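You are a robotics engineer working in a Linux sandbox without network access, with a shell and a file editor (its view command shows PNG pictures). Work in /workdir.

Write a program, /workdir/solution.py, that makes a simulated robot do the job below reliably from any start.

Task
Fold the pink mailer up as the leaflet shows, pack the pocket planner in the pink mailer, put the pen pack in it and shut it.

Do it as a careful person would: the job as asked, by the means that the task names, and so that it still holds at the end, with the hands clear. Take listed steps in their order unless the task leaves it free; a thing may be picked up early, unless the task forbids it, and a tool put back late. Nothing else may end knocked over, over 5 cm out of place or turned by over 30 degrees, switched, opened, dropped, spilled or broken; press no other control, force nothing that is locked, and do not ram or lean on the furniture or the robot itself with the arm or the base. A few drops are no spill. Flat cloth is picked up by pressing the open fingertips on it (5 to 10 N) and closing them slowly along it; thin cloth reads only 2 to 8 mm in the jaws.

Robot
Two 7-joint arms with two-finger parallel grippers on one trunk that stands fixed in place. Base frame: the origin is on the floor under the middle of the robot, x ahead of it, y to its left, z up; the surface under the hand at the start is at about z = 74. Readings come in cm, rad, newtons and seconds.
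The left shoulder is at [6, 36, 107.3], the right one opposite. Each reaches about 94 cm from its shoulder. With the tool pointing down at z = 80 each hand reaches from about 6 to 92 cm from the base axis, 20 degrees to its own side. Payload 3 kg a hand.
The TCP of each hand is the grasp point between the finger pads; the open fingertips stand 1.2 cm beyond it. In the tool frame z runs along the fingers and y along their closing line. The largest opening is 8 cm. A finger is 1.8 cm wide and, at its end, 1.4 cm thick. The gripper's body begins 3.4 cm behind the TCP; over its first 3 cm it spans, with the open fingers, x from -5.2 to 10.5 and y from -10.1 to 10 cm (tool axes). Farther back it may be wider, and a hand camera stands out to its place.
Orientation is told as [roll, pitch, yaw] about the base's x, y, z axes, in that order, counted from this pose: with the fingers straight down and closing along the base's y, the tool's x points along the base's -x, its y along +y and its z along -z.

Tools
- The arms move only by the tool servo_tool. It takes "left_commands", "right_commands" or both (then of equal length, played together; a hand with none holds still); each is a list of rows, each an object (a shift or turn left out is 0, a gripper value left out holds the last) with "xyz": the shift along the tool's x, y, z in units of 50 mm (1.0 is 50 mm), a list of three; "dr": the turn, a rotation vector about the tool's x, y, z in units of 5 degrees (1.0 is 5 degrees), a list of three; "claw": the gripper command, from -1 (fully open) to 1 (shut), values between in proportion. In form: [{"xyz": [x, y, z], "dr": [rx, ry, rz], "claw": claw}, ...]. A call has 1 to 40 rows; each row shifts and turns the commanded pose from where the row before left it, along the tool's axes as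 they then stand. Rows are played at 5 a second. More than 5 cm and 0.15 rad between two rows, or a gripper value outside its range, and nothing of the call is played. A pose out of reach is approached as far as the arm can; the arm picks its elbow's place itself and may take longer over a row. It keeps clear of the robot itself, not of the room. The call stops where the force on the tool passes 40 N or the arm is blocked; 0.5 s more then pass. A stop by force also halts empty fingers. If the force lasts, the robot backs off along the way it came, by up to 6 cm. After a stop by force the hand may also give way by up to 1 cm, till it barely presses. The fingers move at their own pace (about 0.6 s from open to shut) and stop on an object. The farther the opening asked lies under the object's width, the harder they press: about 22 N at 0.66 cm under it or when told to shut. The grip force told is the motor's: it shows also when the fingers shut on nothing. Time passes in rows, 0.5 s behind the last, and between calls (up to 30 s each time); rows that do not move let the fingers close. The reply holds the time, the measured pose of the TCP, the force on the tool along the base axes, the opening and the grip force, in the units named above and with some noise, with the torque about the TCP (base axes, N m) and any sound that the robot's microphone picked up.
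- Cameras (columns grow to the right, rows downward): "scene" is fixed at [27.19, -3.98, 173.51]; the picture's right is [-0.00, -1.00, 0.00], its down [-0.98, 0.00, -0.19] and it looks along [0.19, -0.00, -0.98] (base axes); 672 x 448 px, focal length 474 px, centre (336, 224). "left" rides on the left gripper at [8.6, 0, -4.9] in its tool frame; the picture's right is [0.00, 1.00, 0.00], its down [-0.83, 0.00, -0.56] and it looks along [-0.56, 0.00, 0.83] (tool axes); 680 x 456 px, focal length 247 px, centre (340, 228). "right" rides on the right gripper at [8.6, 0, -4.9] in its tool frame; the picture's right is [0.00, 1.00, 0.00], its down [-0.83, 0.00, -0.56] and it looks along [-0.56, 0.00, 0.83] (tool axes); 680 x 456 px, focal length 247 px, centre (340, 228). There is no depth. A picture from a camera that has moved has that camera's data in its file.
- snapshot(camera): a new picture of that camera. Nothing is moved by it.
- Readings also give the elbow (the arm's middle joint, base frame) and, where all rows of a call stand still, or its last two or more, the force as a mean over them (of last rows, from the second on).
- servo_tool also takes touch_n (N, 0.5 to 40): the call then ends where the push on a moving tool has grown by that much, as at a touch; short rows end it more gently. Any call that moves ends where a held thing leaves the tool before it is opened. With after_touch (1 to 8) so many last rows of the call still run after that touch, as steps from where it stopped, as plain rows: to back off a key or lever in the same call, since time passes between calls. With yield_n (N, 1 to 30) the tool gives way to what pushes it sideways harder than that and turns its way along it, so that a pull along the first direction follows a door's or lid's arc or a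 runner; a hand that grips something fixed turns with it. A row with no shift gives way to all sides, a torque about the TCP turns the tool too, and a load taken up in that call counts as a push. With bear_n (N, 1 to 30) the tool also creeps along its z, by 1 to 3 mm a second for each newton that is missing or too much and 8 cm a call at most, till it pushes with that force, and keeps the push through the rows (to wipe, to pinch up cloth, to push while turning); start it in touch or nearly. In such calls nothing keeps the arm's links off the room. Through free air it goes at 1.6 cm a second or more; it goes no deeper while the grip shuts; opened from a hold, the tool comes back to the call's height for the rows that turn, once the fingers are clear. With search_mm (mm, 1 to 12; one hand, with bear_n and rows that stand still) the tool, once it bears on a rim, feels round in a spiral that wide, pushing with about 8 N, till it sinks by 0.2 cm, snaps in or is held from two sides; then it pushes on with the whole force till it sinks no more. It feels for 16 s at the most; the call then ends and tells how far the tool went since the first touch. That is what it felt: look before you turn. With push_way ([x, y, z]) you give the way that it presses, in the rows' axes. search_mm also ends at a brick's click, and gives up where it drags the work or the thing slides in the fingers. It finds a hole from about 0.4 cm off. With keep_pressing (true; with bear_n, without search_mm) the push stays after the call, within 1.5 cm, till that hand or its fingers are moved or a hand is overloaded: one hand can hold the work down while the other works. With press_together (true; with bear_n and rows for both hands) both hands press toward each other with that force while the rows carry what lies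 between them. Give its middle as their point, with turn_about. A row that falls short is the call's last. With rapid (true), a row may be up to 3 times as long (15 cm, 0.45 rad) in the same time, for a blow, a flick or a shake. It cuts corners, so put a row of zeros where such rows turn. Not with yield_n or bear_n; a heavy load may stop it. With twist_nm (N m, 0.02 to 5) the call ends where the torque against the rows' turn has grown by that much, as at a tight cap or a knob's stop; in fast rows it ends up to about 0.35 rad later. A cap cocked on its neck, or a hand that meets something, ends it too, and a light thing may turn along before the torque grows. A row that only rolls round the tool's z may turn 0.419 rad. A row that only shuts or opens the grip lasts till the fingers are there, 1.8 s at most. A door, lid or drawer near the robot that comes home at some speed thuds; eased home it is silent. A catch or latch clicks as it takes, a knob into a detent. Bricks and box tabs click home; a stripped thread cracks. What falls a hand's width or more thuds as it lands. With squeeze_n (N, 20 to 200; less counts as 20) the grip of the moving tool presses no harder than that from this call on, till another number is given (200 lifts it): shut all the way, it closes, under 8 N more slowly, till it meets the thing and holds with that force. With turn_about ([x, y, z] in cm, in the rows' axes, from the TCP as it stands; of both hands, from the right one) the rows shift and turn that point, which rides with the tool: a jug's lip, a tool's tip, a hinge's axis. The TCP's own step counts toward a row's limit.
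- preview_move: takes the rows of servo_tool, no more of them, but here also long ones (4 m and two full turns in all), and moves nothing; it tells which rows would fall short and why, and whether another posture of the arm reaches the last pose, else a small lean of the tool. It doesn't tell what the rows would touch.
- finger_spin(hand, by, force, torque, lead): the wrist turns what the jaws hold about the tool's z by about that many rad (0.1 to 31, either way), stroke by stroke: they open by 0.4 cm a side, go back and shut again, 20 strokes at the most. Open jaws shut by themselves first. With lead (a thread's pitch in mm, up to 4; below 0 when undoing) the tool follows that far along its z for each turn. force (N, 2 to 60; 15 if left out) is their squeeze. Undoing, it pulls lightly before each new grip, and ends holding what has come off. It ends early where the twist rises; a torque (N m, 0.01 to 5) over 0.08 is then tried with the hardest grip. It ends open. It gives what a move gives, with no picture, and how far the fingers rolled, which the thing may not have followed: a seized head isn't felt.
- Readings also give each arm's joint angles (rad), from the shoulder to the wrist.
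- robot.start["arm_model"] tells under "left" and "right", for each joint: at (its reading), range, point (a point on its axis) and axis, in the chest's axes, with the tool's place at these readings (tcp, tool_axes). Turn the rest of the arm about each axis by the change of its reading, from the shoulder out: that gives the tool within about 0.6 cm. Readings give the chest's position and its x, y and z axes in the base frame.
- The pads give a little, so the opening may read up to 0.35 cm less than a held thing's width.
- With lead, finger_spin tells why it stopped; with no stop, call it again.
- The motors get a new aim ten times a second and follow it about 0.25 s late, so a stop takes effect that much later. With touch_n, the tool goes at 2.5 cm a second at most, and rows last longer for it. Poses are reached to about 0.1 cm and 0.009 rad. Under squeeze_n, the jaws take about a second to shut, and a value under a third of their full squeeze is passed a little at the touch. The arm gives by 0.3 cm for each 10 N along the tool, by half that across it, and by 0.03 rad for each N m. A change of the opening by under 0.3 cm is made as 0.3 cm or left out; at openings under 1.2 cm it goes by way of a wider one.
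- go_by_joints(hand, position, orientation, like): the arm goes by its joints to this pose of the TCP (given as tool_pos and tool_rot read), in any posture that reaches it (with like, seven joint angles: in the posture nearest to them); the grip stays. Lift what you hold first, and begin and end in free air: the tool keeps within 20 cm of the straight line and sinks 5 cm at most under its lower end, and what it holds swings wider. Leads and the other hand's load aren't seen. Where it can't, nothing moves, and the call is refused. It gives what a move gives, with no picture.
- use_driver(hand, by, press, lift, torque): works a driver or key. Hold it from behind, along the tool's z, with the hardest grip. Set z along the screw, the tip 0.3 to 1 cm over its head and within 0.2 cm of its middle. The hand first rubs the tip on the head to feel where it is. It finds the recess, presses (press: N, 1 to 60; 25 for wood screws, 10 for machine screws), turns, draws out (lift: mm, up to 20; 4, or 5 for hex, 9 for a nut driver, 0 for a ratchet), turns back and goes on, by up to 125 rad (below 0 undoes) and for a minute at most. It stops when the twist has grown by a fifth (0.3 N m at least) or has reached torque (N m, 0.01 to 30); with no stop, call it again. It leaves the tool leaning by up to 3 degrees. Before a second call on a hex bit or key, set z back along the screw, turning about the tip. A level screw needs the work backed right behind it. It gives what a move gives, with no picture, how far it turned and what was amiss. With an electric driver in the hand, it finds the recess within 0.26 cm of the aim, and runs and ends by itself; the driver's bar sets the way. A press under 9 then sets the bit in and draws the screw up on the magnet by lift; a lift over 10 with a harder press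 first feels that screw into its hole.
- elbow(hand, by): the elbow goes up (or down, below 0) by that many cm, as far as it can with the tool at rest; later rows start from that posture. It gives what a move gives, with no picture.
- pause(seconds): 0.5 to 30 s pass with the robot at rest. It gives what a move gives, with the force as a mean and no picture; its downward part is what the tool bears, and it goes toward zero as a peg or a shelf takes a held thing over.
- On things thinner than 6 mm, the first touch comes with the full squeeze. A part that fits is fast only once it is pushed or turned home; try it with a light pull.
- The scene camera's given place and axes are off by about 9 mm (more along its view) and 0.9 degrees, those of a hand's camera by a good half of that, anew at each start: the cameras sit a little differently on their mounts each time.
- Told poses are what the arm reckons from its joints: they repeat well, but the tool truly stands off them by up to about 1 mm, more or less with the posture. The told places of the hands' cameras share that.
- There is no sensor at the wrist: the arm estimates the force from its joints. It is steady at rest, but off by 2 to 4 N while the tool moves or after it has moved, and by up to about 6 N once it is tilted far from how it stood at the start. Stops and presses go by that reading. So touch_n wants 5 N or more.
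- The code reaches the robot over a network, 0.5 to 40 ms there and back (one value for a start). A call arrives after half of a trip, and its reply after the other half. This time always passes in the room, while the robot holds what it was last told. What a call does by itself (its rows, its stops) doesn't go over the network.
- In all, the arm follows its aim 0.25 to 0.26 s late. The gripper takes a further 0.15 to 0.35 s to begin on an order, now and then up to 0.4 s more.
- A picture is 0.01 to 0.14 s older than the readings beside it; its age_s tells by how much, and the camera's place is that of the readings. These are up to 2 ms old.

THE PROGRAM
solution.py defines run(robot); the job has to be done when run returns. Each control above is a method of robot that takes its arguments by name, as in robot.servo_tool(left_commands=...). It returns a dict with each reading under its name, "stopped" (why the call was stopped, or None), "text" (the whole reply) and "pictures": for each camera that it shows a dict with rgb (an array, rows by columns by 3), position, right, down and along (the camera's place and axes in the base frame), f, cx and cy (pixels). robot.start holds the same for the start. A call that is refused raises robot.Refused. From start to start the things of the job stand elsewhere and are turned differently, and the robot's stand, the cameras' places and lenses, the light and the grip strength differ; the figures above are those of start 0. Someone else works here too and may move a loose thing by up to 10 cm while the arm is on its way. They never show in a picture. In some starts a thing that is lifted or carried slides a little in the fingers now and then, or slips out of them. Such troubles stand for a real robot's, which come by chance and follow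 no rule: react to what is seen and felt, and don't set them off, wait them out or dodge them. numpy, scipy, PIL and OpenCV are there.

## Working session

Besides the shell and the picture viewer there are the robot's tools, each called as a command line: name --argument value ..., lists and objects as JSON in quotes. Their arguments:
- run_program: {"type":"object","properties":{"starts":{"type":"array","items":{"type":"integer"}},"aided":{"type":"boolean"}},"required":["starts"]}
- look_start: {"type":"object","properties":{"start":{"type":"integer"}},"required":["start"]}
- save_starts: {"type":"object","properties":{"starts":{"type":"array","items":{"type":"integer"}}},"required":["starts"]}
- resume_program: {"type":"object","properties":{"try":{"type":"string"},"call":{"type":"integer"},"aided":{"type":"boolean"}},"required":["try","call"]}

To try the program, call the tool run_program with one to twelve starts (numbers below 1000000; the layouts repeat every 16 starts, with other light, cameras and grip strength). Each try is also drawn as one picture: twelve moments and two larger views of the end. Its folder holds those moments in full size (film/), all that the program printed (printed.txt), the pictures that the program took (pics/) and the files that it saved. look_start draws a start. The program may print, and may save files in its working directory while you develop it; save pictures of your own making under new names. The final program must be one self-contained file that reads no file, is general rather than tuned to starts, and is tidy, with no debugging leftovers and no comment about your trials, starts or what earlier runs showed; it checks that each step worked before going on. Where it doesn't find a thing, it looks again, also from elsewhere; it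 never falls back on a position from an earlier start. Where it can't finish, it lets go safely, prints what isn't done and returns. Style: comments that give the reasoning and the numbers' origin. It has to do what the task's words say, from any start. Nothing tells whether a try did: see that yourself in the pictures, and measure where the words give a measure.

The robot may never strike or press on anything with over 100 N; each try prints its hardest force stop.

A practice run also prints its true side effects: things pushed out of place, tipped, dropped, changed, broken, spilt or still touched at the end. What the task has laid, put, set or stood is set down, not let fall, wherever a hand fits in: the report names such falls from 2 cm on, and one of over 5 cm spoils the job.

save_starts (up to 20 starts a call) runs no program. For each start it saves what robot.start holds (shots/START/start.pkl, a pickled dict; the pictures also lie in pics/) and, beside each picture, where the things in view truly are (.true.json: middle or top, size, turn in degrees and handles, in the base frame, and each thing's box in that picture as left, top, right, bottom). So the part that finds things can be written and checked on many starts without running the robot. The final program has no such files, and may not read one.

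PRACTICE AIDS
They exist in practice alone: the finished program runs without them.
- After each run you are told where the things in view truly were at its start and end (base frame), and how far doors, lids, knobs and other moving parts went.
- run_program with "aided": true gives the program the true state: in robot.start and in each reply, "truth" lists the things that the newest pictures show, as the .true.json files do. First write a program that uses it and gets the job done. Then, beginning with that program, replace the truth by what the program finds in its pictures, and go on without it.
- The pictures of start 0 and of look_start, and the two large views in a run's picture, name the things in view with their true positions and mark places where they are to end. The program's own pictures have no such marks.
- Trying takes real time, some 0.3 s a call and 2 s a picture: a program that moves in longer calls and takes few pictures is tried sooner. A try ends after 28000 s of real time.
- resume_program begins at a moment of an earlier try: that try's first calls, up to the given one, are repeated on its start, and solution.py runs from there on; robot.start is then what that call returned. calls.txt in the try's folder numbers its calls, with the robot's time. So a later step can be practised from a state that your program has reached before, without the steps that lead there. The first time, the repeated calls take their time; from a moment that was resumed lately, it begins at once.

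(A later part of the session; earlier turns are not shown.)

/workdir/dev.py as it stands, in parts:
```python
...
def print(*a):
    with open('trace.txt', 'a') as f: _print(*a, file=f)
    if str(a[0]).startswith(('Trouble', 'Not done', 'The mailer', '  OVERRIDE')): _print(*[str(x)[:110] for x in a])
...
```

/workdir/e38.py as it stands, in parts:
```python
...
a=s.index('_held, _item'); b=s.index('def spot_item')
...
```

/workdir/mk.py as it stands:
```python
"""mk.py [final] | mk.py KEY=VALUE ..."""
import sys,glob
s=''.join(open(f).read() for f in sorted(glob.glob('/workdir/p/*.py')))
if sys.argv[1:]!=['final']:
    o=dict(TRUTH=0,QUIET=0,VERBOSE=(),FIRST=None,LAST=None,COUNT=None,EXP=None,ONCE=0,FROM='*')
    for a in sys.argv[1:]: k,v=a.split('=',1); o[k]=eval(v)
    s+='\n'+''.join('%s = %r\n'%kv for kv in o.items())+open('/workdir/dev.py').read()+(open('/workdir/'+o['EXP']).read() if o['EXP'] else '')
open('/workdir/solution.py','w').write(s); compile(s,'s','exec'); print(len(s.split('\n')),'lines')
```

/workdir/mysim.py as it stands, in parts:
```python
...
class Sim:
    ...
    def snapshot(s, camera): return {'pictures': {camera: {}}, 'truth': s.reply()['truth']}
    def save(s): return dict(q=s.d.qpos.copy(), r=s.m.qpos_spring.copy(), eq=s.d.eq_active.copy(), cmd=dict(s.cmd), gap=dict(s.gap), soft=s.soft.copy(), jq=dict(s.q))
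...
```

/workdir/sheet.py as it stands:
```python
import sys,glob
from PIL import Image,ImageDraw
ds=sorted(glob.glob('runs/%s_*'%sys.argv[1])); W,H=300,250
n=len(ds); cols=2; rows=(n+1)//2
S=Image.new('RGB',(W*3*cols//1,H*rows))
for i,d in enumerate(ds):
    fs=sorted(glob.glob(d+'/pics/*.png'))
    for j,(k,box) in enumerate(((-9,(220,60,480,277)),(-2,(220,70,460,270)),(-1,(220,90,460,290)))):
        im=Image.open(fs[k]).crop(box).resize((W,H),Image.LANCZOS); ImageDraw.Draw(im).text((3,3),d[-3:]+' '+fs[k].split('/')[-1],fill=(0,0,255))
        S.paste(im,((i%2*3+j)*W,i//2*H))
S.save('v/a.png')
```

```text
truly, at the start (base frame, cm): pink mailer middle [53.4, 13.2, 74.1], turned -13.0 degrees; pocket planner middle [44.6, -28.0, 75.2], turned -99.0 degrees; pink mailer inside top [53.5, 13.6, 74.3], turned -13.0 degrees; pen pack middle [54.2, -29.8, 75.2], turned -104.0 degrees; order tray middle [49.3, -28.9, 74.5], turned -101.0 degrees; pink mailer lid middle [57.1, 29.4, 74.1], turned to -0.0 degrees (shut 90.0, open 0.0); pink mailer right lid wing middle [66.7, 27.2, 74.1], turned to 0.0 degrees (shut 90.0, open 0.0); pink mailer tuck flap middle [58.9, 37.0, 74.1], turned to -0.0 degrees (shut 90.0, open 0.0); pink mailer back wall middle [55.3, 21.4, 74.1], turned to -0.0 degrees (shut 90.0, open 0.0); pink mailer right back ear middle [65.8, 18.8, 74.1], turned to 0.0 degrees (shut 90.0, open 0.0); pink mailer left lid wing middle [47.5, 31.7, 74.1], turned to 0.0 degrees (shut 90.0, open 0.0); pink mailer left back ear middle [44.7, 23.7, 74.1], turned to 0.0 degrees (shut 90.0, open 0.0); pink mailer right outer wall middle [64.9, 10.6, 74.1], turned to -0.0 degrees (shut 90.0, open 0.0); pink mailer right wall top middle [68.1, 9.8, 74.1], turned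 to 0.0 degrees (shut 90.0, open 0.0); pink mailer right inner wall middle [71.2, 9.1, 74.1], turned to 0.0 degrees (shut 90.0, open 0.0); pink mailer left outer wall middle [41.9, 15.9, 74.1], turned to -0.0 degrees (shut 90.0, open 0.0)
truly, at the end (base frame, cm): order tray middle [49.3, -28.9, 74.5], turned -101.0 degrees; pink mailer left wall top middle [54.6, -3.1, 80.1], turned to 87.9 degrees (shut 90.0, open 0.0); pink mailer left outer wall middle [54.6, -3.4, 77.1], turned to 89.5 degrees (shut 90.0, open 0.0); pink mailer left lid wing middle [54.5, -2.2, 77.7], turned to 92.6 degrees (shut 90.0, open 0.0); pink mailer left inner wall middle [54.6, -2.7, 77.2], turned to 91.4 degrees (shut 90.0, open 0.0); pink mailer right wall top middle [54.4, 13.9, 80.0], turned to 94.9 degrees (shut 90.0, open 0.0); pink mailer right outer wall middle [54.4, 14.3, 77.1], turned to 89.6 degrees (shut 90.0, open 0.0); pink mailer right inner wall middle [54.4, 13.6, 77.1], turned to 85.3 degrees (shut 90.0, open 0.0); pink mailer right lid wing middle [54.4, 13.0, 77.7], turned to 93.5 degrees (shut 90.0, open 0.0); pink mailer lid middle [54.5, 5.4, 79.9], turned to 90.5 degrees (shut 90.0, open 0.0)
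truly, parts that move: pink mailer lid turns from 90 (shut) to 0 (open) degrees: -0 at the start, -88.3 to 90.5 on the way, 90.5 at the end; pink mailer right lid wing turns from 90 (shut) to 0 (open) degrees: 0 at the start, -0.7 to 162.8 on the way, 93.5 at the end; pink mailer tuck flap turns from 90 (shut) to 0 (open) degrees: -0 at the start, -0 to 117.4 on the way, 89.1 at the end; pink mailer back wall turns from 90 (shut) to 0 (open) degrees: -0 at the start, -0 to 146 on the way, 91.1 at the end; pink mailer right back ear turns from 90 (shut) to 0 (open) degrees: 0 at the start, -22.2 to 156.4 on the way, 89.5 at the end; pink mailer left lid wing turns from 90 (shut) to 0 (open) degrees: 0 at the start, -0.7 to 161.8 on the way, 92.6 at the end; pink mailer left back ear turns from 90 (shut) to 0 (open) degrees: 0 at the start, -22.2 to 158.2 on the way, 89.5 at the end; pink mailer right outer wall turns from 90 (shut) to 0 (open) degrees: -0 at the start, -1.4 to 90.4 on the way, 89.6 at the end
Trouble while folding the right side wall: the tabs have not clicked.
The mailer is folded, packed and shut.

start 17607: the program ran to its end; ended at 856 s after 481 calls; force stops 3, the hardest at 46 N; side effects: none; picture: runs/127_start17607/film.png
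truly, at the start (base frame, cm): pink mailer middle [56.9, 20.5, 74.1], turned 123.0 degrees; pocket planner middle [55.8, -19.8, 75.2], turned -97.0 degrees; pink mailer inside top [56.5, 20.2, 74.3], turned 123.0 degrees; pen pack middle [65.5, -21.3, 75.2], turned -102.0 degrees; pink mailer right outer wall middle [50.4, 30.3, 74.1], turned to -0.0 degrees (shut 90.0, open 0.0); pink mailer right wall top middle [48.6, 33.1, 74.1], turned to 0.0 degrees (shut 90.0, open 0.0); pink mailer right back ear middle [44.1, 25.0, 74.1], turned to 0.0 degrees (shut 90.0, open 0.0); pink mailer right inner wall middle [46.8, 35.8, 74.1], turned to 0.0 degrees (shut 90.0, open 0.0); pink mailer right front ear middle [57.8, 34.0, 74.1], turned to -0.0 degrees (shut 90.0, open 0.0); pink mailer back wall middle [49.9, 15.9, 74.1], turned to -0.0 degrees (shut 90.0, open 0.0); pink mailer front wall middle [63.8, 25.0, 74.1], turned to 0.0 degrees (shut 90.0, open 0.0); pink mailer right lid wing middle [37.6, 19.6, 74.1], turned to 0.0 degrees (shut 90.0, open 0.0); pink mailer lid middle [43.0, 11.4, 74.1], turned to -0.0 degrees (shut 90.0, open 0.0); order tray middle [60.6, -20.5, 74.5], turned -99.0 degrees; pink mailer left back ear middle [56.0, 6.9, 74.1], turned to 0.0 degrees (shut 90.0, open 0.0); pink mailer left outer wall middle [63.3, 10.6, 74.1], turned to -0.0 degrees (shut 90.0, open 0.0)
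truly, at the end (base frame, cm): order tray middle [60.6, -20.5, 74.5], turned -99.0 degrees; pink mailer left wall top middle [54.9, -2.7, 80.1], turned to 87.6 degrees (shut 90.0, open 0.0); pink mailer left outer wall middle [54.9, -3.0, 77.1], turned to 89.5 degrees (shut 90.0, open 0.0); pink mailer left lid wing middle [54.7, -1.7, 77.7], turned to 93.0 degrees (shut 90.0, open 0.0); pink mailer left inner wall middle [54.8, -2.3, 77.2], turned to 91.7 degrees (shut 90.0, open 0.0); pink mailer right wall top middle [54.0, 14.3, 80.0], turned to 94.0 degrees (shut 90.0, open 0.0); pink mailer right outer wall middle [54.0, 14.7, 77.1], turned to 89.6 degrees (shut 90.0, open 0.0); pink mailer right inner wall middle [54.0, 14.0, 77.1], turned to 85.3 degrees (shut 90.0, open 0.0); pink mailer right lid wing middle [53.9, 13.3, 77.7], turned to 95.3 degrees (shut 90.0, open 0.0); pink mailer lid middle [54.4, 5.8, 79.9], turned to 91.0 degrees (shut 90.0, open 0.0)
truly, parts that move: pink mailer right outer wall turns from 90 (shut) to 0 (open) degrees: -0 at the start, -1.3 to 90.4 on the way, 89.6 at the end; pink mailer right wall top turns from 90 (shut) to 0 (open) degrees: 0 at the start, 0 to 95.2 on the way, 94 at the end; pink mailer right back ear turns from 90 (shut) to 0 (open) degrees: 0 at the start, -19.5 to 155.6 on the way, 89.5 at the end; pink mailer right inner wall turns from 90 (shut) to 0 (open) degrees: 0 at the start, 0 to 111.3 on the way, 85.3 at the end; pink mailer right front ear turns from 90 (shut) to 0 (open) degrees: -0 at the start, -17.3 to 158.3 on the way, 89.5 at the end; pink mailer back wall turns from 90 (shut) to 0 (open) degrees: -0 at the start, -0 to 144.9 on the way, 91 at the end; pink mailer front wall turns from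 90 (shut) to 0 (open) degrees: 0 at the start, -19.4 to 144.4 on the way, 89.4 at the end; pink mailer right lid wing turns from 90 (shut) to 0 (open) degrees: 0 at the start, 0 to 162.2 on the way, 95.3 at the end
The mailer is folded, packed and shut.

start 250008: the program ran to its end; ended at 924 s after 514 calls; force stops 0; side effects: none; picture: runs/127_start250008/film.png
truly, at the start (base frame, cm): pink mailer middle [53.4, 9.1, 74.1], turned -74.0 degrees; pocket planner middle [50.3, -33.4, 75.2], turned -86.0 degrees; pink mailer inside top [53.8, 9.2, 74.3], turned -74.0 degrees; pen pack middle [60.1, -33.1, 75.2], turned -91.0 degrees; pink mailer left outer wall middle [50.1, 20.4, 74.1], turned to -0.0 degrees (shut 90.0, open 0.0); pink mailer left wall top middle [49.2, 23.6, 74.1], turned to 0.0 degrees (shut 90.0, open 0.0); pink mailer left back ear middle [58.3, 21.8, 74.1], turned to 0.0 degrees (shut 90.0, open 0.0); order tray middle [55.1, -33.3, 74.5], turned -88.0 degrees; pink mailer left inner wall middle [48.3, 26.7, 74.1], turned to 0.0 degrees (shut 90.0, open 0.0); pink mailer left front ear middle [42.5, 17.2, 74.1], turned to -0.0 degrees (shut 90.0, open 0.0); pink mailer back wall middle [61.5, 11.4, 74.1], turned to -0.0 degrees (shut 90.0, open 0.0); pink mailer front wall middle [45.4, 6.8, 74.1], turned to 0.0 degrees (shut 90.0, open 0.0); pink mailer left lid wing middle [66.6, 23.1, 74.1], turned to 0.0 degrees (shut 90.0, open 0.0); pink mailer lid middle [69.3, 13.6, 74.1], turned to -0.0 degrees (shut 90.0, open 0.0); pink mailer right back ear middle [64.3, 0.9, 74.1], turned to 0.0 degrees (shut 90.0, open 0.0); pink mailer right outer wall middle [56.7, -2.3, 74.1], turned to -0.0 degrees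 (shut 90.0, open 0.0)
truly, at the end (base frame, cm): order tray middle [55.1, -33.3, 74.5], turned -88.0 degrees; pink mailer left wall top middle [54.1, -3.9, 80.1], turned to 88.0 degrees (shut 90.0, open 0.0); pink mailer left outer wall middle [54.0, -4.2, 77.1], turned to 89.5 degrees (shut 90.0, open 0.0); pink mailer left lid wing middle [54.0, -3.0, 77.7], turned to 91.6 degrees (shut 90.0, open 0.0); pink mailer left inner wall middle [54.1, -3.5, 77.2], turned to 91.3 degrees (shut 90.0, open 0.0); pink mailer right wall top middle [54.6, 13.2, 80.0], turned to 94.8 degrees (shut 90.0, open 0.0); pink mailer lid middle [54.3, 4.6, 79.9], turned to 90.8 degrees (shut 90.0, open 0.0); pink mailer right outer wall middle [54.7, 13.5, 77.1], turned to 89.6 degrees (shut 90.0, open 0.0); pink mailer right inner wall middle [54.6, 12.8, 77.1], turned to 85.0 degrees (shut 90.0, open 0.0); pink mailer right lid wing middle [54.6, 12.2, 77.7], turned to 93.4 degrees (shut 90.0, open 0.0); pink mailer back wall middle [49.0, 4.8, 77.1], turned to 91.1 degrees (shut 90.0, open 0.0)
truly, parts that move: pink mailer left outer wall turns from 90 (shut) to 0 (open) degrees: -0 at the start, -0.5 to 90.4 on the way, 89.5 at the end; pink mailer left wall top turns from 90 (shut) to 0 (open) degrees: 0 at the start, -0.4 to 99.5 on the way, 88 at the end; pink mailer left back ear turns from 90 (shut) to 0 (open) degrees: 0 at the start, -24.1 to 158 on the way, 89.5 at the end; pink mailer left inner wall turns from 90 (shut) to 0 (open) degrees: 0 at the start, 0 to 108.9 on the way, 91.3 at the end; pink mailer left front ear turns from 90 (shut) to 0 (open) degrees: -0 at the start, -17.8 to 159.2 on the way, 89.5 at the end; pink mailer back wall turns from 90 (shut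) to 0 (open) degrees: -0 at the start, -0 to 146.7 on the way, 91.1 at the end; pink mailer front wall turns from 90 (shut) to 0 (open) degrees: 0 at the start, -19.4 to 144.6 on the way, 89.3 at the end; pink mailer left lid wing turns from 90 (shut) to 0 (open) degrees: 0 at the start, -0.7 to 160.9 on the way, 91.6 at the end
The mailer is folded, packed and shut.

start 4409: the program ran to its end; ended at 933 s after 524 calls; force stops 1, the hardest at 43 N; side effects: none; picture: runs/127_start4409/film.png
truly, at the start (base frame, cm): pink mailer middle [53.9, 13.7, 74.1], turned -27.0 degrees; pocket planner middle [58.6, -18.9, 75.2], turned -111.0 degrees; pink mailer inside top [54.1, 14.1, 74.3], turned -27.0 degrees; pen pack middle [67.6, -22.6, 75.2], turned -116.0 degrees; pink mailer back wall middle [57.7, 21.2, 74.1], turned to -0.0 degrees (shut 90.0, open 0.0); pink mailer left back ear middle [47.9, 26.0, 74.1], turned to 0.0 degrees (shut 90.0, open 0.0); pink mailer left outer wall middle [43.4, 19.1, 74.1], turned to -0.0 degrees (shut 90.0, open 0.0); pink mailer left wall top middle [40.4, 20.5, 74.1], turned to -0.0 degrees (shut 90.0, open 0.0); pink mailer lid middle [61.4, 28.5, 74.1], turned to -0.0 degrees (shut 90.0, open 0.0); pink mailer left lid wing middle [52.6, 33.0, 74.1], turned to 0.0 degrees (shut 90.0, open 0.0); order tray middle [63.0, -20.7, 74.5], turned -113.0 degrees; pink mailer front wall middle [50.1, 6.3, 74.1], turned to 0.0 degrees (shut 90.0, open 0.0); pink mailer left inner wall middle [37.5, 22.0, 74.1], turned to -0.0 degrees (shut 90.0, open 0.0); pink mailer left front ear middle [40.5, 11.3, 74.1], turned to -0.0 degrees (shut 90.0, open 0.0); pink mailer right back ear middle [67.3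, 16.1, 74.1], turned to 0.0 degrees (shut 90.0, open 0.0); pink mailer right outer wall middle [64.4, 8.4, 74.1], turned to -0.0 degrees (shut 90.0, open 0.0)
truly, at the end (base frame, cm): order tray middle [63.0, -20.7, 74.5], turned -113.0 degrees; pink mailer left wall top middle [54.3, -3.9, 80.1], turned to 88.5 degrees (shut 90.0, open 0.0); pink mailer left outer wall middle [54.3, -4.3, 77.1], turned to 89.5 degrees (shut 90.0, open 0.0); pink mailer left inner wall middle [54.4, -3.6, 77.2], turned to 90.8 degrees (shut 90.0, open 0.0); pink mailer left lid wing middle [54.3, -2.9, 77.7], turned to 94.6 degrees (shut 90.0, open 0.0); pink mailer right wall top middle [54.8, 13.1, 80.0], turned to 94.8 degrees (shut 90.0, open 0.0); pink mailer lid middle [54.6, 4.6, 79.8], turned to 91.4 degrees (shut 90.0, open 0.0); pink mailer right outer wall middle [54.9, 13.4, 77.1], turned to 89.6 degrees (shut 90.0, open 0.0); pink mailer right inner wall middle [54.8, 12.7, 77.1], turned to 84.7 degrees (shut 90.0, open 0.0); pink mailer right lid wing middle [54.7, 12.1, 77.7], turned to 93.2 degrees (shut 90.0, open 0.0); pink mailer back wall middle [49.3, 4.7, 77.1], turned to 91.1 degrees (shut 90.0, open 0.0)
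truly, parts that move: pink mailer back wall turns from 90 (shut) to 0 (open) degrees: -0 at the start, -0 to 145.9 on the way, 91.1 at the end; pink mailer left back ear turns from 90 (shut) to 0 (open) degrees: 0 at the start, -22 to 158.9 on the way, 89.5 at the end; pink mailer left outer wall turns from 90 (shut) to 0 (open) degrees: -0 at the start, -0.4 to 90.4 on the way, 89.5 at the end; pink mailer left wall top turns from 90 (shut) to 0 (open) degrees: -0 at the start, -0.5 to 98.9 on the way, 88.5 at the end; pink mailer lid turns from 90 (shut) to 0 (open) degrees: -0 at the start, -88.1 to 91.4 on the way, 91.4 at the end; pink mailer left lid wing turns from 90 (shut) to 0 (open) degrees: 0 at the start, -0.7 to 161.3 on the way, 94.6 at the end; pink mailer front wall turns from 90 (shut) to 0 (open) degrees: 0 at the start, -19.5 to 145 on the way, 89.3 at the end; pink mailer left inner wall turns from 90 (shut) to 0 (open) degrees: -0 at the start, -0 to 106 on the way, 90.8 at the end
The mailer is folded, packed and shut.

start 777610: the program ran to its end; ended at 837 s after 466 calls; force stops 1, the hardest at 40 N; side effects: none; picture: runs/127_start777610/film.png
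truly, at the start (base frame, cm): pink mailer middle [65.7, 7.9, 74.1], turned -154.0 degrees; pocket planner middle [62.0, -34.5, 75.2], turned -61.0 degrees; pink mailer inside top [65.9, 7.5, 74.3], turned -154.0 degrees; pen pack middle [70.8, -30.0, 75.2], turned -66.0 degrees; pink mailer right front ear middle [52.3, 10.6, 74.1], turned to -0.0 degrees (shut 90.0, open 0.0); pink mailer front wall middle [62.1, 15.4, 74.1], turned to 0.0 degrees (shut 90.0, open 0.0); pink mailer right outer wall middle [55.1, 2.8, 74.1], turned to -0.0 degrees (shut 90.0, open 0.0); pink mailer right wall top middle [52.1, 1.4, 74.1], turned to 0.0 degrees (shut 90.0, open 0.0); pink mailer right inner wall middle [49.2, 0.0, 74.1], turned to 0.0 degrees (shut 90.0, open 0.0); order tray middle [66.3, -32.3, 74.5], turned -63.0 degrees; pink mailer left front ear middle [71.9, 20.0, 74.1], turned to -0.0 degrees (shut 90.0, open 0.0); pink mailer right lid wing middle [64.0, -11.3, 74.1], turned to 0.0 degrees (shut 90.0, open 0.0); pink mailer right back ear middle [59.5, -4.2, 74.1], turned to 0.0 degrees (shut 90.0, open 0.0); pink mailer back wall middle [69.3, 0.4, 74.1], turned to -0.0 degrees (shut 90.0, open 0.0); pink mailer left outer wall middle [76.3, 13.0, 74.1], turned to -0.0 degrees (shut 90.0, open 0.0); pink mailer left wall top middle [79.3, 14.4, 74.1], turned to 0.0 degrees (shut 90.0, open 0.0)
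truly, at the end (base frame, cm): pink mailer left wall top middle [54.5, -3.7, 80.1], turned to 87.9 degrees (shut 90.0, open 0.0); order tray middle [66.3, -32.3, 74.5], turned -63.0 degrees; pink mailer left outer wall middle [54.5, -4.1, 77.1], turned to 89.5 degrees (shut 90.0, open 0.0); pink mailer left inner wall middle [54.5, -3.4, 77.2], turned to 91.4 degrees (shut 90.0, open 0.0); pink mailer left lid wing middle [54.5, -2.8, 77.7], turned to 94.4 degrees (shut 90.0, open 0.0); pink mailer right wall top middle [54.6, 13.3, 80.0], turned to 94.3 degrees (shut 90.0, open 0.0); pink mailer right outer wall middle [54.6, 13.6, 77.1], turned to 89.6 degrees (shut 90.0, open 0.0); pink mailer lid middle [54.5, 4.8, 79.9], turned to 90.9 degrees (shut 90.0, open 0.0); pink mailer right lid wing middle [54.5, 12.4, 77.7], turned to 92.4 degrees (shut 90.0, open 0.0); pink mailer right inner wall middle [54.6, 12.9, 77.1], turned to 85.0 degrees (shut 90.0, open 0.0); pink mailer back wall middle [49.2, 4.8, 77.1], turned to 91.0 degrees (shut 90.0, open 0.0)
truly, parts that move: pink mailer right front ear turns from 90 (shut) to 0 (open) degrees: -0 at the start, -16.1 to 158.5 on the way, 89.5 at the end; pink mailer front wall turns from 90 (shut) to 0 (open) degrees: 0 at the start, -19.6 to 143.9 on the way, 89.4 at the end; pink mailer right outer wall turns from 90 (shut) to 0 (open) degrees: -0 at the start, -1.4 to 90.4 on the way, 89.6 at the end; pink mailer right wall top turns from 90 (shut) to 0 (open) degrees: 0 at the start, 0 to 95 on the way, 94.3 at the end; pink mailer right inner wall turns from 90 (shut) to 0 (open) degrees: 0 at the start, 0 to 108.9 on the way, 85 at the end; pink mailer left front ear turns from 90 (shut) to 0 (open) degrees: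 -0 at the start, -16.1 to 160.5 on the way, 89.5 at the end; pink mailer right lid wing turns from 90 (shut) to 0 (open) degrees: 0 at the start, 0 to 158.2 on the way, 92.4 at the end; pink mailer right back ear turns from 90 (shut) to 0 (open) degrees: 0 at the start, -23.7 to 156.1 on the way, 89.5 at the end
The mailer is folded, packed and shut.

start 60811: the program ran to its end; ended at 907 s after 504 calls; force stops 1, the hardest at 41 N; side effects: none; picture: runs/127_start60811/film.png
truly, at the start (base frame, cm): pink mailer middle [50.1, 11.0, 74.1], turned 23.0 degrees; pocket planner middle [41.3, -29.7, 75.2], turned -106.0 degrees; pink mailer inside top [49.9, 11.4, 74.3], turned 23.0 degrees; pen pack middle [50.7, -32.7, 75.2], turned -111.0 degrees; pink mailer back wall middle [46.8, 18.7, 74.1], turned to -0.0 degrees (shut 90.0, open 0.0); pink mailer lid middle [43.6, 26.2, 74.1], turned to -0.0 degrees (shut 90.0, open 0.0); pink mailer right back ear middle [56.8, 22.8, 74.1], turned to 0.0 degrees (shut 90.0, open 0.0); pink mailer left back ear middle [36.9, 14.3, 74.1], turned to 0.0 degrees (shut 90.0, open 0.0); pink mailer right lid wing middle [52.6, 30.1, 74.1], turned to 0.0 degrees (shut 90.0, open 0.0); pink mailer right outer wall middle [60.9, 15.6, 74.1], turned to -0.0 degrees (shut 90.0, open 0.0); pink mailer left lid wing middle [34.5, 22.4, 74.1], turned to 0.0 degrees (shut 90.0, open 0.0); pink mailer left outer wall middle [39.2, 6.4, 74.1], turned to -0.0 degrees (shut 90.0, open 0.0); pink mailer right wall top middle [64.0, 16.9, 74.1], turned to 0.0 degrees (shut 90.0, open 0.0); pink mailer tuck flap middle [40.5, 33.4, 74.1], turned to -0.0 degrees (shut 90.0, open 0.0); pink mailer front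 wall middle [53.3, 3.3, 74.1], turned to 0.0 degrees (shut 90.0, open 0.0); order tray middle [45.9, -31.2, 74.5], turned -108.0 degrees
truly, at the end (base frame, cm): pink mailer middle [54.9, 5.5, 74.1], turned 93.0 degrees; order tray middle [45.9, -31.2, 74.5], turned -108.0 degrees; pink mailer left wall top middle [55.4, -3.0, 80.1], turned to 88.6 degrees (shut 90.0, open 0.0); pink mailer left outer wall middle [55.4, -3.3, 77.1], turned to 89.5 degrees (shut 90.0, open 0.0); pink mailer left lid wing middle [55.3, -2.1, 77.7], turned to 92.0 degrees (shut 90.0, open 0.0); pink mailer left inner wall middle [55.4, -2.6, 77.2], turned to 90.7 degrees (shut 90.0, open 0.0); ink pad block middle [56.0, 72.2, 75.2], turned -90.0 degrees; pink mailer right wall top middle [54.5, 14.1, 80.0], turned to 94.8 degrees (shut 90.0, open 0.0); pink mailer right outer wall middle [54.4, 14.4, 77.1], turned to 89.6 degrees (shut 90.0, open 0.0); pink mailer right inner wall middle [54.5, 13.7, 77.1], turned to 84.6 degrees (shut 90.0, open 0.0); pink mailer right lid wing middle [54.4, 13.1, 77.7], turned to 94.4 degrees (shut 90.0, open 0.0); pink mailer lid middle [54.9, 5.5, 79.9], turned to 91.0 degrees (shut 90.0, open 0.0)
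truly, parts that move: pink mailer back wall turns from 90 (shut) to 0 (open) degrees: -0 at the start, -0 to 146.5 on the way, 91.2 at the end; pink mailer lid turns from 90 (shut) to 0 (open) degrees: -0 at the start, -88.7 to 91 on the way, 91 at the end; pink mailer right back ear turns from 90 (shut) to 0 (open) degrees: 0 at the start, -23.6 to 157.2 on the way, 89.5 at the end; pink mailer left back ear turns from 90 (shut) to 0 (open) degrees: 0 at the start, -23.6 to 156.3 on the way, 89.5 at the end; pink mailer right lid wing turns from 90 (shut) to 0 (open) degrees: 0 at the start, 0 to 160.8 on the way, 94.4 at the end; pink mailer right outer wall turns from 90 (shut) to 0 (open) degrees: -0 at the start, -1.4 to 90.4 on the way, 89.6 at the end; pink mailer left lid wing turns from 90 (shut) to 0 (open) degrees: 0 at the start, -1 to 156.8 on the way, 92 at the end; pink mailer left outer wall turns from 90 (shut) to 0 (open) degrees: -0 at the start, -0.5 to 90.4 on the way, 89.5 at the end
The mailer is folded, packed and shut.
```

```bash
cd /workdir && cp solution.py solution_127.py && cp -r p p_127 && python sheet.py 127 && python mk.py TRUTH=2 QUIET=0 "VERBOSE=('side wall',)" LAST=10
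```

```text
1630 lines
```

View /workdir/v/a.png

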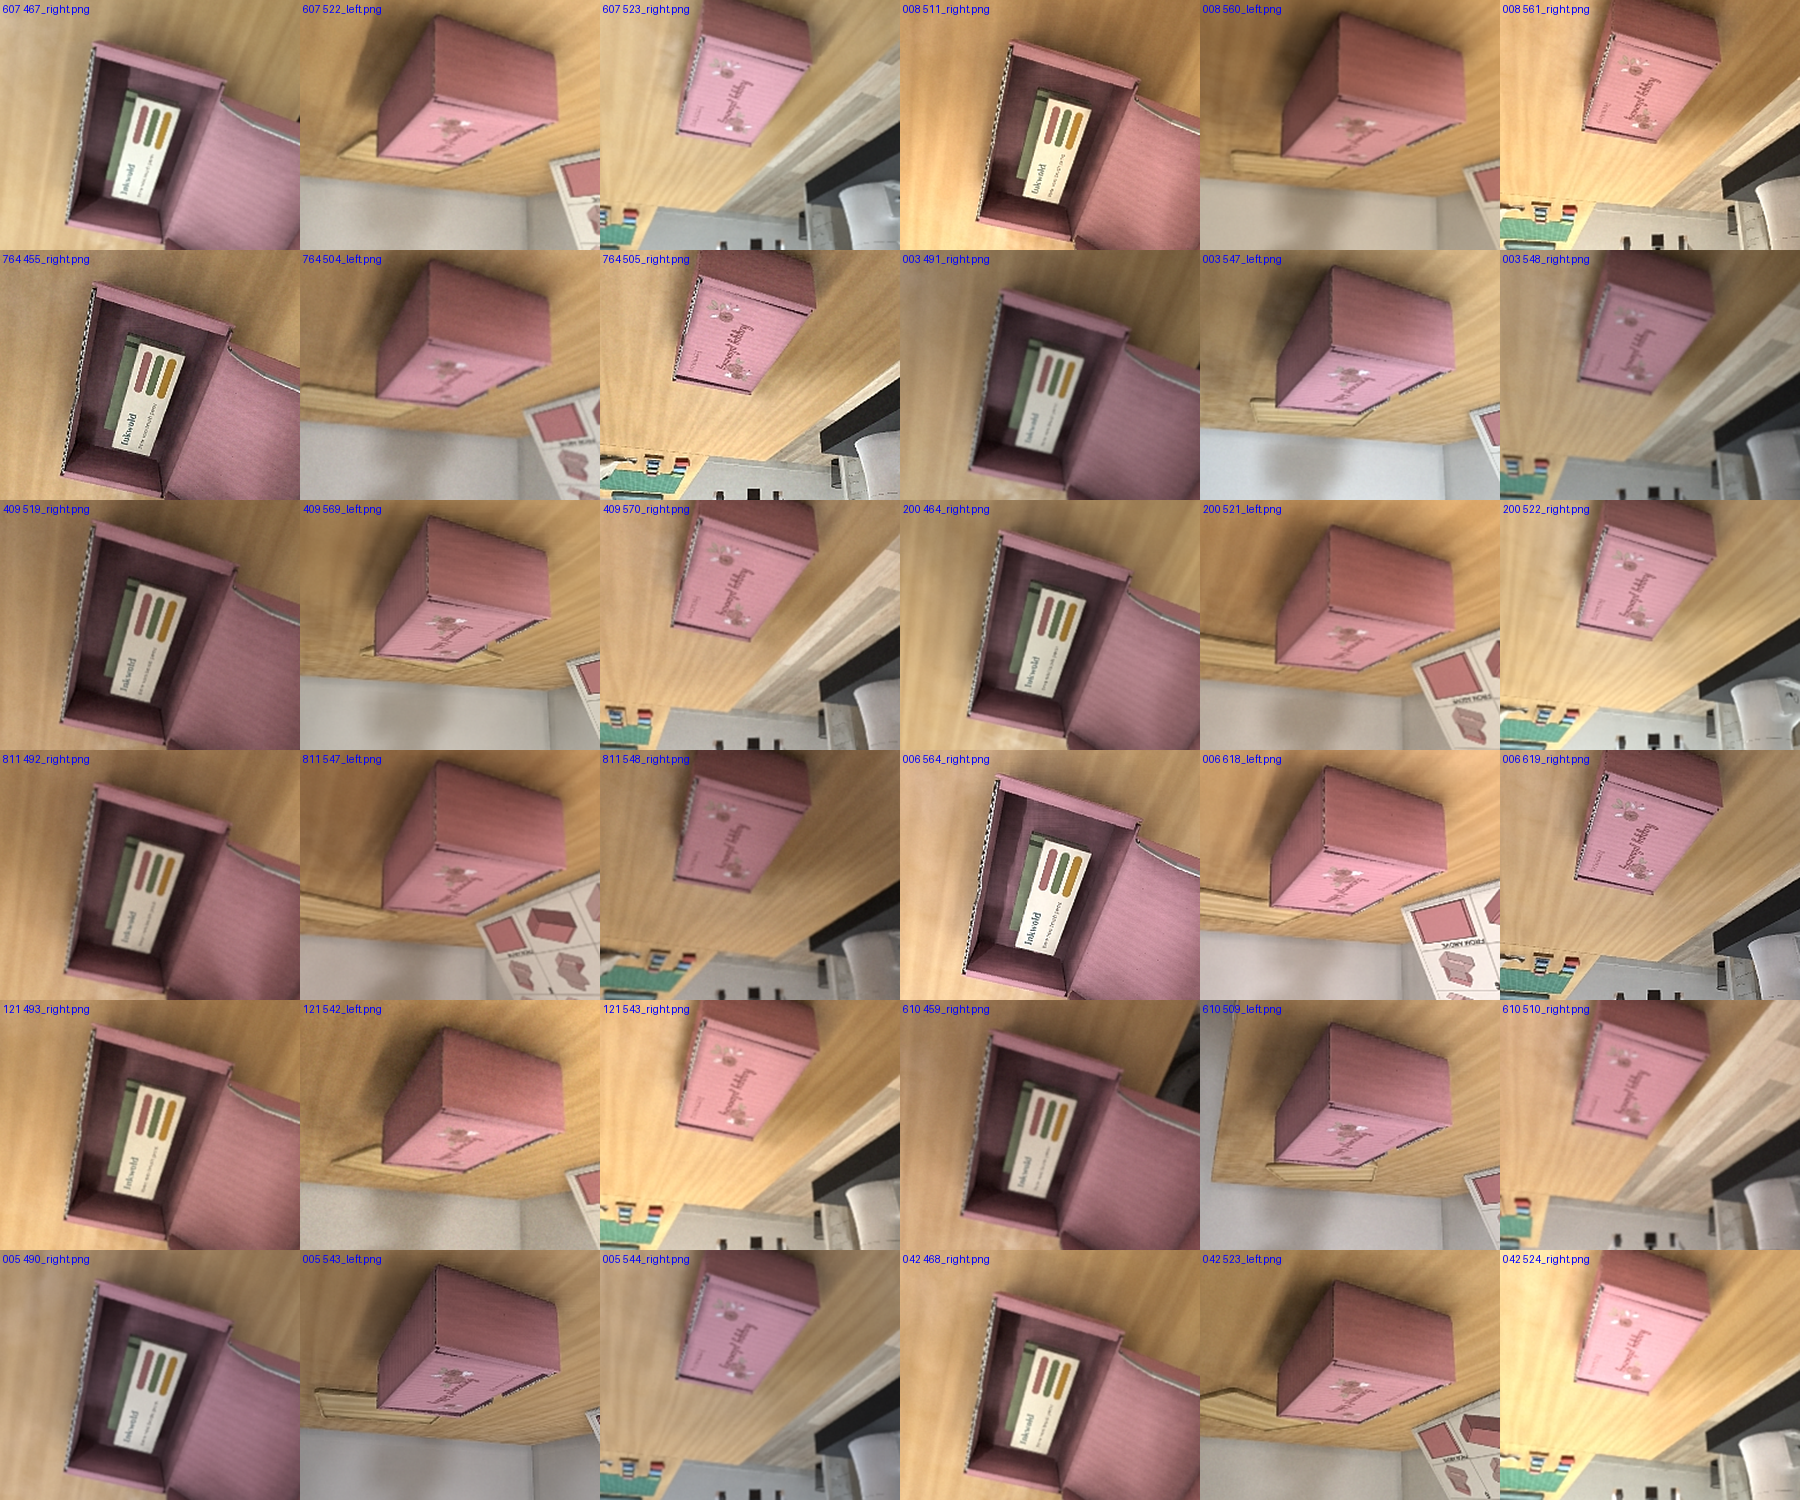

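run_program --starts '[640006]' --aided true

```text
start 640006: the program ran to its end; ended at 584 s after 319 calls; force stops 2, the hardest at 40 N; side effects: order box front is still touched; picture: runs/128_start640006/film.png
truly, at the start (base frame, cm): pink mailer middle [53.4, 13.2, 74.1], turned -13.0 degrees; pocket planner middle [44.6, -28.0, 75.2], turned -99.0 degrees; pink mailer inside top [53.5, 13.6, 74.3], turned -13.0 degrees; pen pack middle [54.2, -29.8, 75.2], turned -104.0 degrees; order tray middle [49.3, -28.9, 74.5], turned -101.0 degrees; pink mailer lid middle [57.1, 29.4, 74.1], turned to -0.0 degrees (shut 90.0, open 0.0); pink mailer right lid wing middle [66.7, 27.2, 74.1], turned to 0.0 degrees (shut 90.0, open 0.0); pink mailer tuck flap middle [58.9, 37.0, 74.1], turned to -0.0 degrees (shut 90.0, open 0.0); pink mailer back wall middle [55.3, 21.4, 74.1], turned to -0.0 degrees (shut 90.0, open 0.0); pink mailer right back ear middle [65.8, 18.8, 74.1], turned to 0.0 degrees (shut 90.0, open 0.0); pink mailer left lid wing middle [47.5, 31.7, 74.1], turned to 0.0 degrees (shut 90.0, open 0.0); pink mailer left back ear middle [44.7, 23.7, 74.1], turned to 0.0 degrees (shut 90.0, open 0.0); pink mailer right outer wall middle [64.9, 10.6, 74.1], turned to -0.0 degrees (shut 90.0, open 0.0); pink mailer right wall top middle [68.1, 9.8, 74.1], turned to 0.0 degrees (shut 90.0, open 0.0); pink mailer right inner wall middle [71.2, 9.1, 74.1], turned to 0.0 degrees (shut 90.0, open 0.0); pink mailer left outer wall middle [41.9, 15.9, 74.1], turned to -0.0 degrees (shut 90.0, open 0.0)
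truly, at the end (base frame, cm): pink mailer middle [54.3, 14.6, 74.2], turned 98.0 degrees; pocket planner middle [44.6, -28.0, 75.2], turned -99.0 degrees; pink mailer inside top [53.9, 14.5, 74.3], turned 98.0 degrees; pen pack middle [54.2, -29.8, 75.2], turned -104.0 degrees; pink mailer front wall middle [59.7, 15.3, 77.1], turned to 90.1 degrees (shut 90.0, open 0.0); pink mailer right inner wall middle [53.2, 22.6, 77.1], turned to 86.3 degrees (shut 90.0, open 0.0); pink mailer right wall top middle [53.1, 23.0, 80.0], turned to 93.0 degrees (shut 90.0, open 0.0); pink mailer right outer wall middle [53.1, 23.3, 77.1], turned to 89.5 degrees (shut 90.0, open 0.0); pink mailer right back ear middle [50.1, 22.6, 77.0], turned to 89.5 degrees (shut 90.0, open 0.0); pink mailer back wall middle [48.9, 13.8, 77.1], turned to 89.4 degrees (shut 90.0, open 0.0); pink mailer right lid wing middle [47.4, 23.5, 85.4], turned to 0.2 degrees (shut 90.0, open 0.0); pink mailer lid middle [48.8, 13.8, 85.3], turned to -0.7 degrees (shut 90.0, open 0.0); pink mailer left front ear middle [58.5, 6.6, 77.0], turned to 89.5 degrees (shut 90.0, open 0.0); pink mailer left inner wall middle [55.5, 6.5, 77.2], turned to 90.9 degrees (shut 90.0, open 0.0); pink mailer left wall top middle [55.5, 6.1, 80.1], turned to 88.4 degrees (shut 90.0, open 0.0); pink mailer left outer wall middle [55.6, 5.8, 77.1], turned to 89.5 degrees (shut 90.0, open 0.0)
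truly, parts that move: pink mailer lid turns from 90 (shut) to 0 (open) degrees: -0 at the start, -1.1 to 1.2 on the way, -0.7 at the end; pink mailer right lid wing turns from 90 (shut) to 0 (open) degrees: 0 at the start, 0 to 0.3 on the way, 0.2 at the end; pink mailer tuck flap turns from 90 (shut) to 0 (open) degrees: -0 at the start, -0 to 0.3 on the way, 0.3 at the end; pink mailer back wall turns from 90 (shut) to 0 (open) degrees: -0 at the start, -0 to 146.7 on the way, 89.4 at the end; pink mailer right back ear turns from 90 (shut) to 0 (open) degrees: 0 at the start, -24.1 to 157.4 on the way, 89.5 at the end; pink mailer left lid wing turns from 90 (shut) to 0 (open) degrees: 0 at the start, -0.7 to 0.1 on the way, -0.6 at the end; pink mailer left back ear turns from 90 (shut) to 0 (open) degrees: 0 at the start, -24.1 to 157.3 on the way, 89.5 at the end; pink mailer right outer wall turns from 90 (shut) to 0 (open) degrees: -0 at the start, -1.6 to 90.4 on the way, 89.5 at the end
```

```bash
cd /workdir && awk '{print $1,$2,$4}' runs/127_start640006/calls.txt | awk '$3!="servo_tool"' | sed -n '/^2[6-9][0-9] /p;/^3[0-9][0-9] /p;/^4[0-2][0-9] /p' | tr '\n' ';'; echo; ls runs/127_start640006/pics/*.png | sed 's/.*\///' | tr '\n' ' '; echo; sed -n '/right side wall/q;p' runs/128_start640006/trace.txt | tail -32 | cut -c1-170
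```

```text
260 495.7 go_by_joints;262 497.0 snapshot;263 499.1 go_by_joints;270 509.7 go_by_joints;272 511.2 snapshot;273 514.4 go_by_joints;279 527.7 elbow;329 618.3 go_by_joints;330 620.0 go_by_joints;337 630.4 go_by_joints;339 633.6 go_by_joints;340 635.0 go_by_joints;342 636.2 snapshot;343 636.2 snapshot;344 640.8 go_by_joints;349 647.3 go_by_joints;350 647.3 snapshot;351 650.8 go_by_joints;357 665.6 elbow;372 693.6 go_by_joints;373 695.1 go_by_joints;374 698.0 go_by_joints;375 700.6 go_by_joints;380 708.6 go_by_joints;382 713.6 go_by_joints;383 713.6 snapshot;384 713.7 snapshot;385 716.3 go_by_joints;387 719.4 go_by_joints;389 720.5 snapshot;390 720.6 snapshot;394 731.2 pause;397 741.5 pause;402 750.1 go_by_joints;404 752.7 go_by_joints;406 754.0 snapshot;407 754.0 snapshot;408 757.0 go_by_joints;410 760.3 go_by_joints;412 761.5 snapshot;413 761.5 snapshot;417 776.2 pause;420 784.5 go_by_joints;422 787.8 go_by_joints;424 788.9 snapshot;425 788.9 snapshot;426 791.0 go_by_joints;427 791.9 go_by_joints;428 791.9 snapshot;429 791.9 snapshot;
000_left.png 000_right.png 000_scene.png 003_left.png 006_left.png 008_left.png 010_left.png 013_left.png 015_left.png 020_right.png 023_right.png 025_right.png 027_right.png 030_right.png 034_right.png 036_right.png 040_left.png 047_left.png 048_right.png 077_left.png 084_left.png 085_right.png 110_left.png 116_left.png 124_left.png 142_left.png 145_left.png 149_right.png 169_right.png 202_left.png 203_right.png 207_right.png 208_left.png 215_left.png 225_left.png 227_left.png 235_left.png 237_left.png 248_right.png 257_right.png 259_right.png 267_right.png 269_right.png 279_left.png 305_left.png 316_right.png 390_left.png 391_right.png 398_right.png 433_left.png 434_right.png 439_left.png 440_right.png 457_left.png 458_right.png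 463_left.png 464_right.png 476_left.png 477_right.png 480_left.png 481_right.png 505_left.png 506_right.png 509_left.png 510_right.png 512_right.png 515_right.png 517_right.png 519_right.png 525_left.png 526_right.png 535_right.png 538_left.png 539_right.png 541_right.png 544_right.png 547_right.png 549_right.png 555_left.png 556_right.png 564_right.png 568_left.png 569_right.png 589_left.png 590_right.png 594_left.png 595_right.png 618_left.png 619_right.png 
   #280 L[8.5 -0.1 2.5] F[3 2 7] g0.93 R[-5.0 -5.4 3.4] F[-4 -0 1] g0.26 M[-0.1 0.0 0.2] -0 t0 B=88 T+=80 I+=100
   #281 L[8.5 -0.1 2.2] F[2 2 6] g0.90 R[-5.0 -5.4 3.4] F[-1 0 -0] g0.26 M[-0.1 0.0 0.2] -0 t0 
  NOTE 282 STOP stopped in row 4 (left hand): the force on the tool passed its limit at 40 N (the readings
   #282 L[8.3 -0.1 1.6] F[2 1 4] g1.62 R[-5.0 -5.4 3.4] F[-1 1 2] g0.26 M[-0.1 0.0 0.2] -0 t0 T+=93 I+=86
   #283 L[8.3 -0.1 1.5] F[2 2 21] g1.91 R[-5.0 -5.4 3.4] F[-0 0 2] g0.26 M[-0.1 0.0 0.2] -0 t0 
   #284 L[8.5 0.0 2.3] F[0 -1 -3] g2.32 R[-5.0 -5.4 3.4] F[-1 1 2] g0.26 M[0.0 -0.0 0.2] -0 t0 
   #285 L[8.5 0.1 9.0] F[1 -3 -1] g2.32 R[-5.0 -5.4 3.4] F[-2 1 1] g0.26 M[0.0 -0.0 0.2] -0 t0 
folding the left side wall #255-286 
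   #289 L[18.1 -4.6 27.5] F[1 -1 -2] g7.97 R[-5.0 -5.4 3.4] F[-1 2 2] g0.26 M[0.0 -0.0 0.2] -0 t0 
  look 290 True [-0.25 -0.03 -0.09] L 4/-1
   #292 L[11.8 -5.4 17.9] F[0 -1 -1] g2.46 R[-5.0 -5.7 3.4] F[-2 1 1] g0.26 M[-0.0 -0.3 0.2] 0 t0 
   #293 L[4.9 -5.4 3.3] F[-0 -2 -2] g2.46 R[-5.0 -5.7 3.4] F[-1 1 0] g0.26 M[-0.0 -0.3 0.2] 0 t0 
   #294 L[5.1 -5.4 3.4] F[0 -4 -3] g0.29 R[-5.0 -5.7 3.4] F[-1 2 2] g0.26 M[-0.1 -0.1 0.2] 0 t0 
   #295 L[5.0 -5.4 3.4] F[-0 -2 -1] g0.26 R[-5.0 -5.7 3.4] F[-0 1 2] g2.46 M[0.0 -0.1 0.2] 0 t0 
   #296 L[5.0 -5.4 3.3] F[-1 -1 -1] g0.26 R[-18.5 -6.0 14.9] F[0 1 -0] g2.46 M[-0.1 -0.0 0.2] 0 t0 
   #297 L[5.0 -5.4 3.3] F[-1 -1 -2] g0.26 R[-18.5 -6.0 14.9] F[-1 2 1] g2.46 M[-0.1 -0.0 0.2] 0 t0 
   #299 L[5.0 -5.4 3.3] F[-1 -2 -3] g0.26 R[-18.1 -4.6 27.5] F[-1 1 1] g8.00 M[-0.1 -0.0 0.2] 0 t0 
   #302 L[5.1 -5.4 3.3] F[-1 -2 -4] g0.26 R[-23.8 0.3 15.2] F[-0 1 2] g0.00 M[0.1 0.0 0.2] -0 t0 
   #303 L[5.8 -5.4 4.2] F[-1 -3 -3] g0.26 R[-23.9 0.3 11.1] F[-0 1 2] g0.00 M[0.2 0.0 2.3] -0 t13 
   #304 L[5.8 -5.4 4.2] F[-0 -2 -3] g0.26 R[-20.4 0.3 4.0] F[-2 1 1] g0.00 M[0.2 -0.1 2.2] -0 t13 
   #305 L[5.0 -5.4 3.4] F[2 -1 -2] g0.26 R[-10.3 -0.0 10.4] F[-2 1 1] g0.00 M[-0.1 -0.2 0.2] -0 t0 O-=85 T-=6 I-=6
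   #306 L[5.0 -5.4 3.4] F[1 -2 -5] g0.26 R[-8.7 -0.0 6.7] F[0 -1 1] g6.90 M[-0.0 -0.1 0.2] -0 t0 O-=88 T-=76 I-=11
   #308 L[5.0 -5.4 3.4] F[1 -1 -5] g0.26 R[-7.6 -0.0 4.5] F[-0 -0 4] g6.18 M[-0.0 -0.1 0.2] -0 t0 T-=98 I-=16
   #309 L[5.0 -5.4 3.4] F[-0 -2 -3] g0.26 R[-7.9 -0.0 3.1] F[1 0 2] g3.60 M[-0.1 -0.0 0.2] -0 t0 I-=46
   #310 L[5.0 -5.4 3.4] F[1 -2 -2] g0.26 R[-7.8 0.0 2.7] F[0 1 3] g2.32 M[-0.0 -0.1 0.1] -0 t0 I-=58
   #311 L[5.1 -5.4 3.4] F[4 -2 -2] g0.26 R[-8.4 -0.0 2.6] F[-2 2 10] g1.04 M[0.1 -0.1 0.2] -0 t0 T-=69 I-=109
  NOTE 312 heard: click, click
   #312 L[5.1 -5.4 3.4] F[4 -2 -2] g0.26 R[-8.5 -0.1 1.6] F[-5 3 16] g0.96 M[0.1 -0.1 0.2] -0 t0 T-=85 I-=95
   #313 L[5.0 -5.4 3.4] F[1 -2 -2] g0.26 R[-8.6 -0.1 1.6] F[-0 0 0] g1.65 M[-0.0 -0.1 0.2] -0 t0 
   #314 L[5.0 -5.4 3.4] F[3 -3 -3] g0.26 R[-8.4 -0.1 1.5] F[-3 3 16] g1.65 M[-0.0 -0.1 0.1] -0 t0 T-=89 I-=91
   #315 L[5.0 -5.4 3.3] F[2 -2 -2] g0.26 R[-8.4 0.0 2.3] F[-1 0 1] g2.26 M[-0.0 -0.1 0.2] -0 t0 
   #316 L[5.0 -5.4 3.3] F[2 -3 -2] g0.26 R[-8.4 0.0 9.1] F[-0 -1 1] g2.26 M[-0.0 -0.1 0.2] -0 t0 
```

```bash
cd /workdir && python - <<'E'
from PIL import Image
d='runs/127_start640006/pics/'
S=Image.new('RGB',(1600,800))
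for i,f in enumerate(['305_left','316_right','390_left','391_right','398_right','434_right']):
    S.paste(Image.open(d+f+'.png').crop((170,40,510,295)).resize((533,400),Image.LANCZOS),(i%3*533,i//3*400))
S.save('v/a.png')
E
sed -n '275,329p' runs/127_start640006/calls.txt | awk '{printf "%s:%s ", $1,$2}'
cat > solution.py <<'E'
import numpy as np
def run(robot):
    print(robot.start['text'][-400:])
    for h in ('left','right'):
        r=robot.snapshot(camera=h)
        print(np.round(r['right_tool_pos'],2), r['right_finger_gap'], r['right_wrist_force'], r['left_finger_gap'])
        print([(t['name'][12:], round(t['now'])) for t in r['truth'] if 'now' in t], [(t['centre'],t['yaw'],t['tilt']) for t in r['truth'] if t['name']=='pink mailer'])
E
```

```text
275:517.0 276:519.7 277:523.2 278:525.9 279:527.7 280:530.0 281:531.3 282:532.8 283:536.1 284:538.6 285:540.1 286:541.4 287:542.7 288:545.4 289:547.9 290:549.6 291:550.9 292:552.2 293:554.4 294:556.9 295:558.4 296:559.7 297:561.2 298:563.4 299:565.9 300:567.6 301:568.9 302:570.4 303:572.7 304:575.2 305:576.7 306:578.0 307:579.5 308:581.6 309:584.2 310:585.7 311:587.0 312:588.5 313:590.6 314:593.1 315:594.6 316:595.9 317:597.4 318:599.6 319:602.1 320:603.8 321:605.1 322:606.6 323:608.7 324:611.2 325:613.0 326:614.3 327:615.8 328:616.7 329:618.3 
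```

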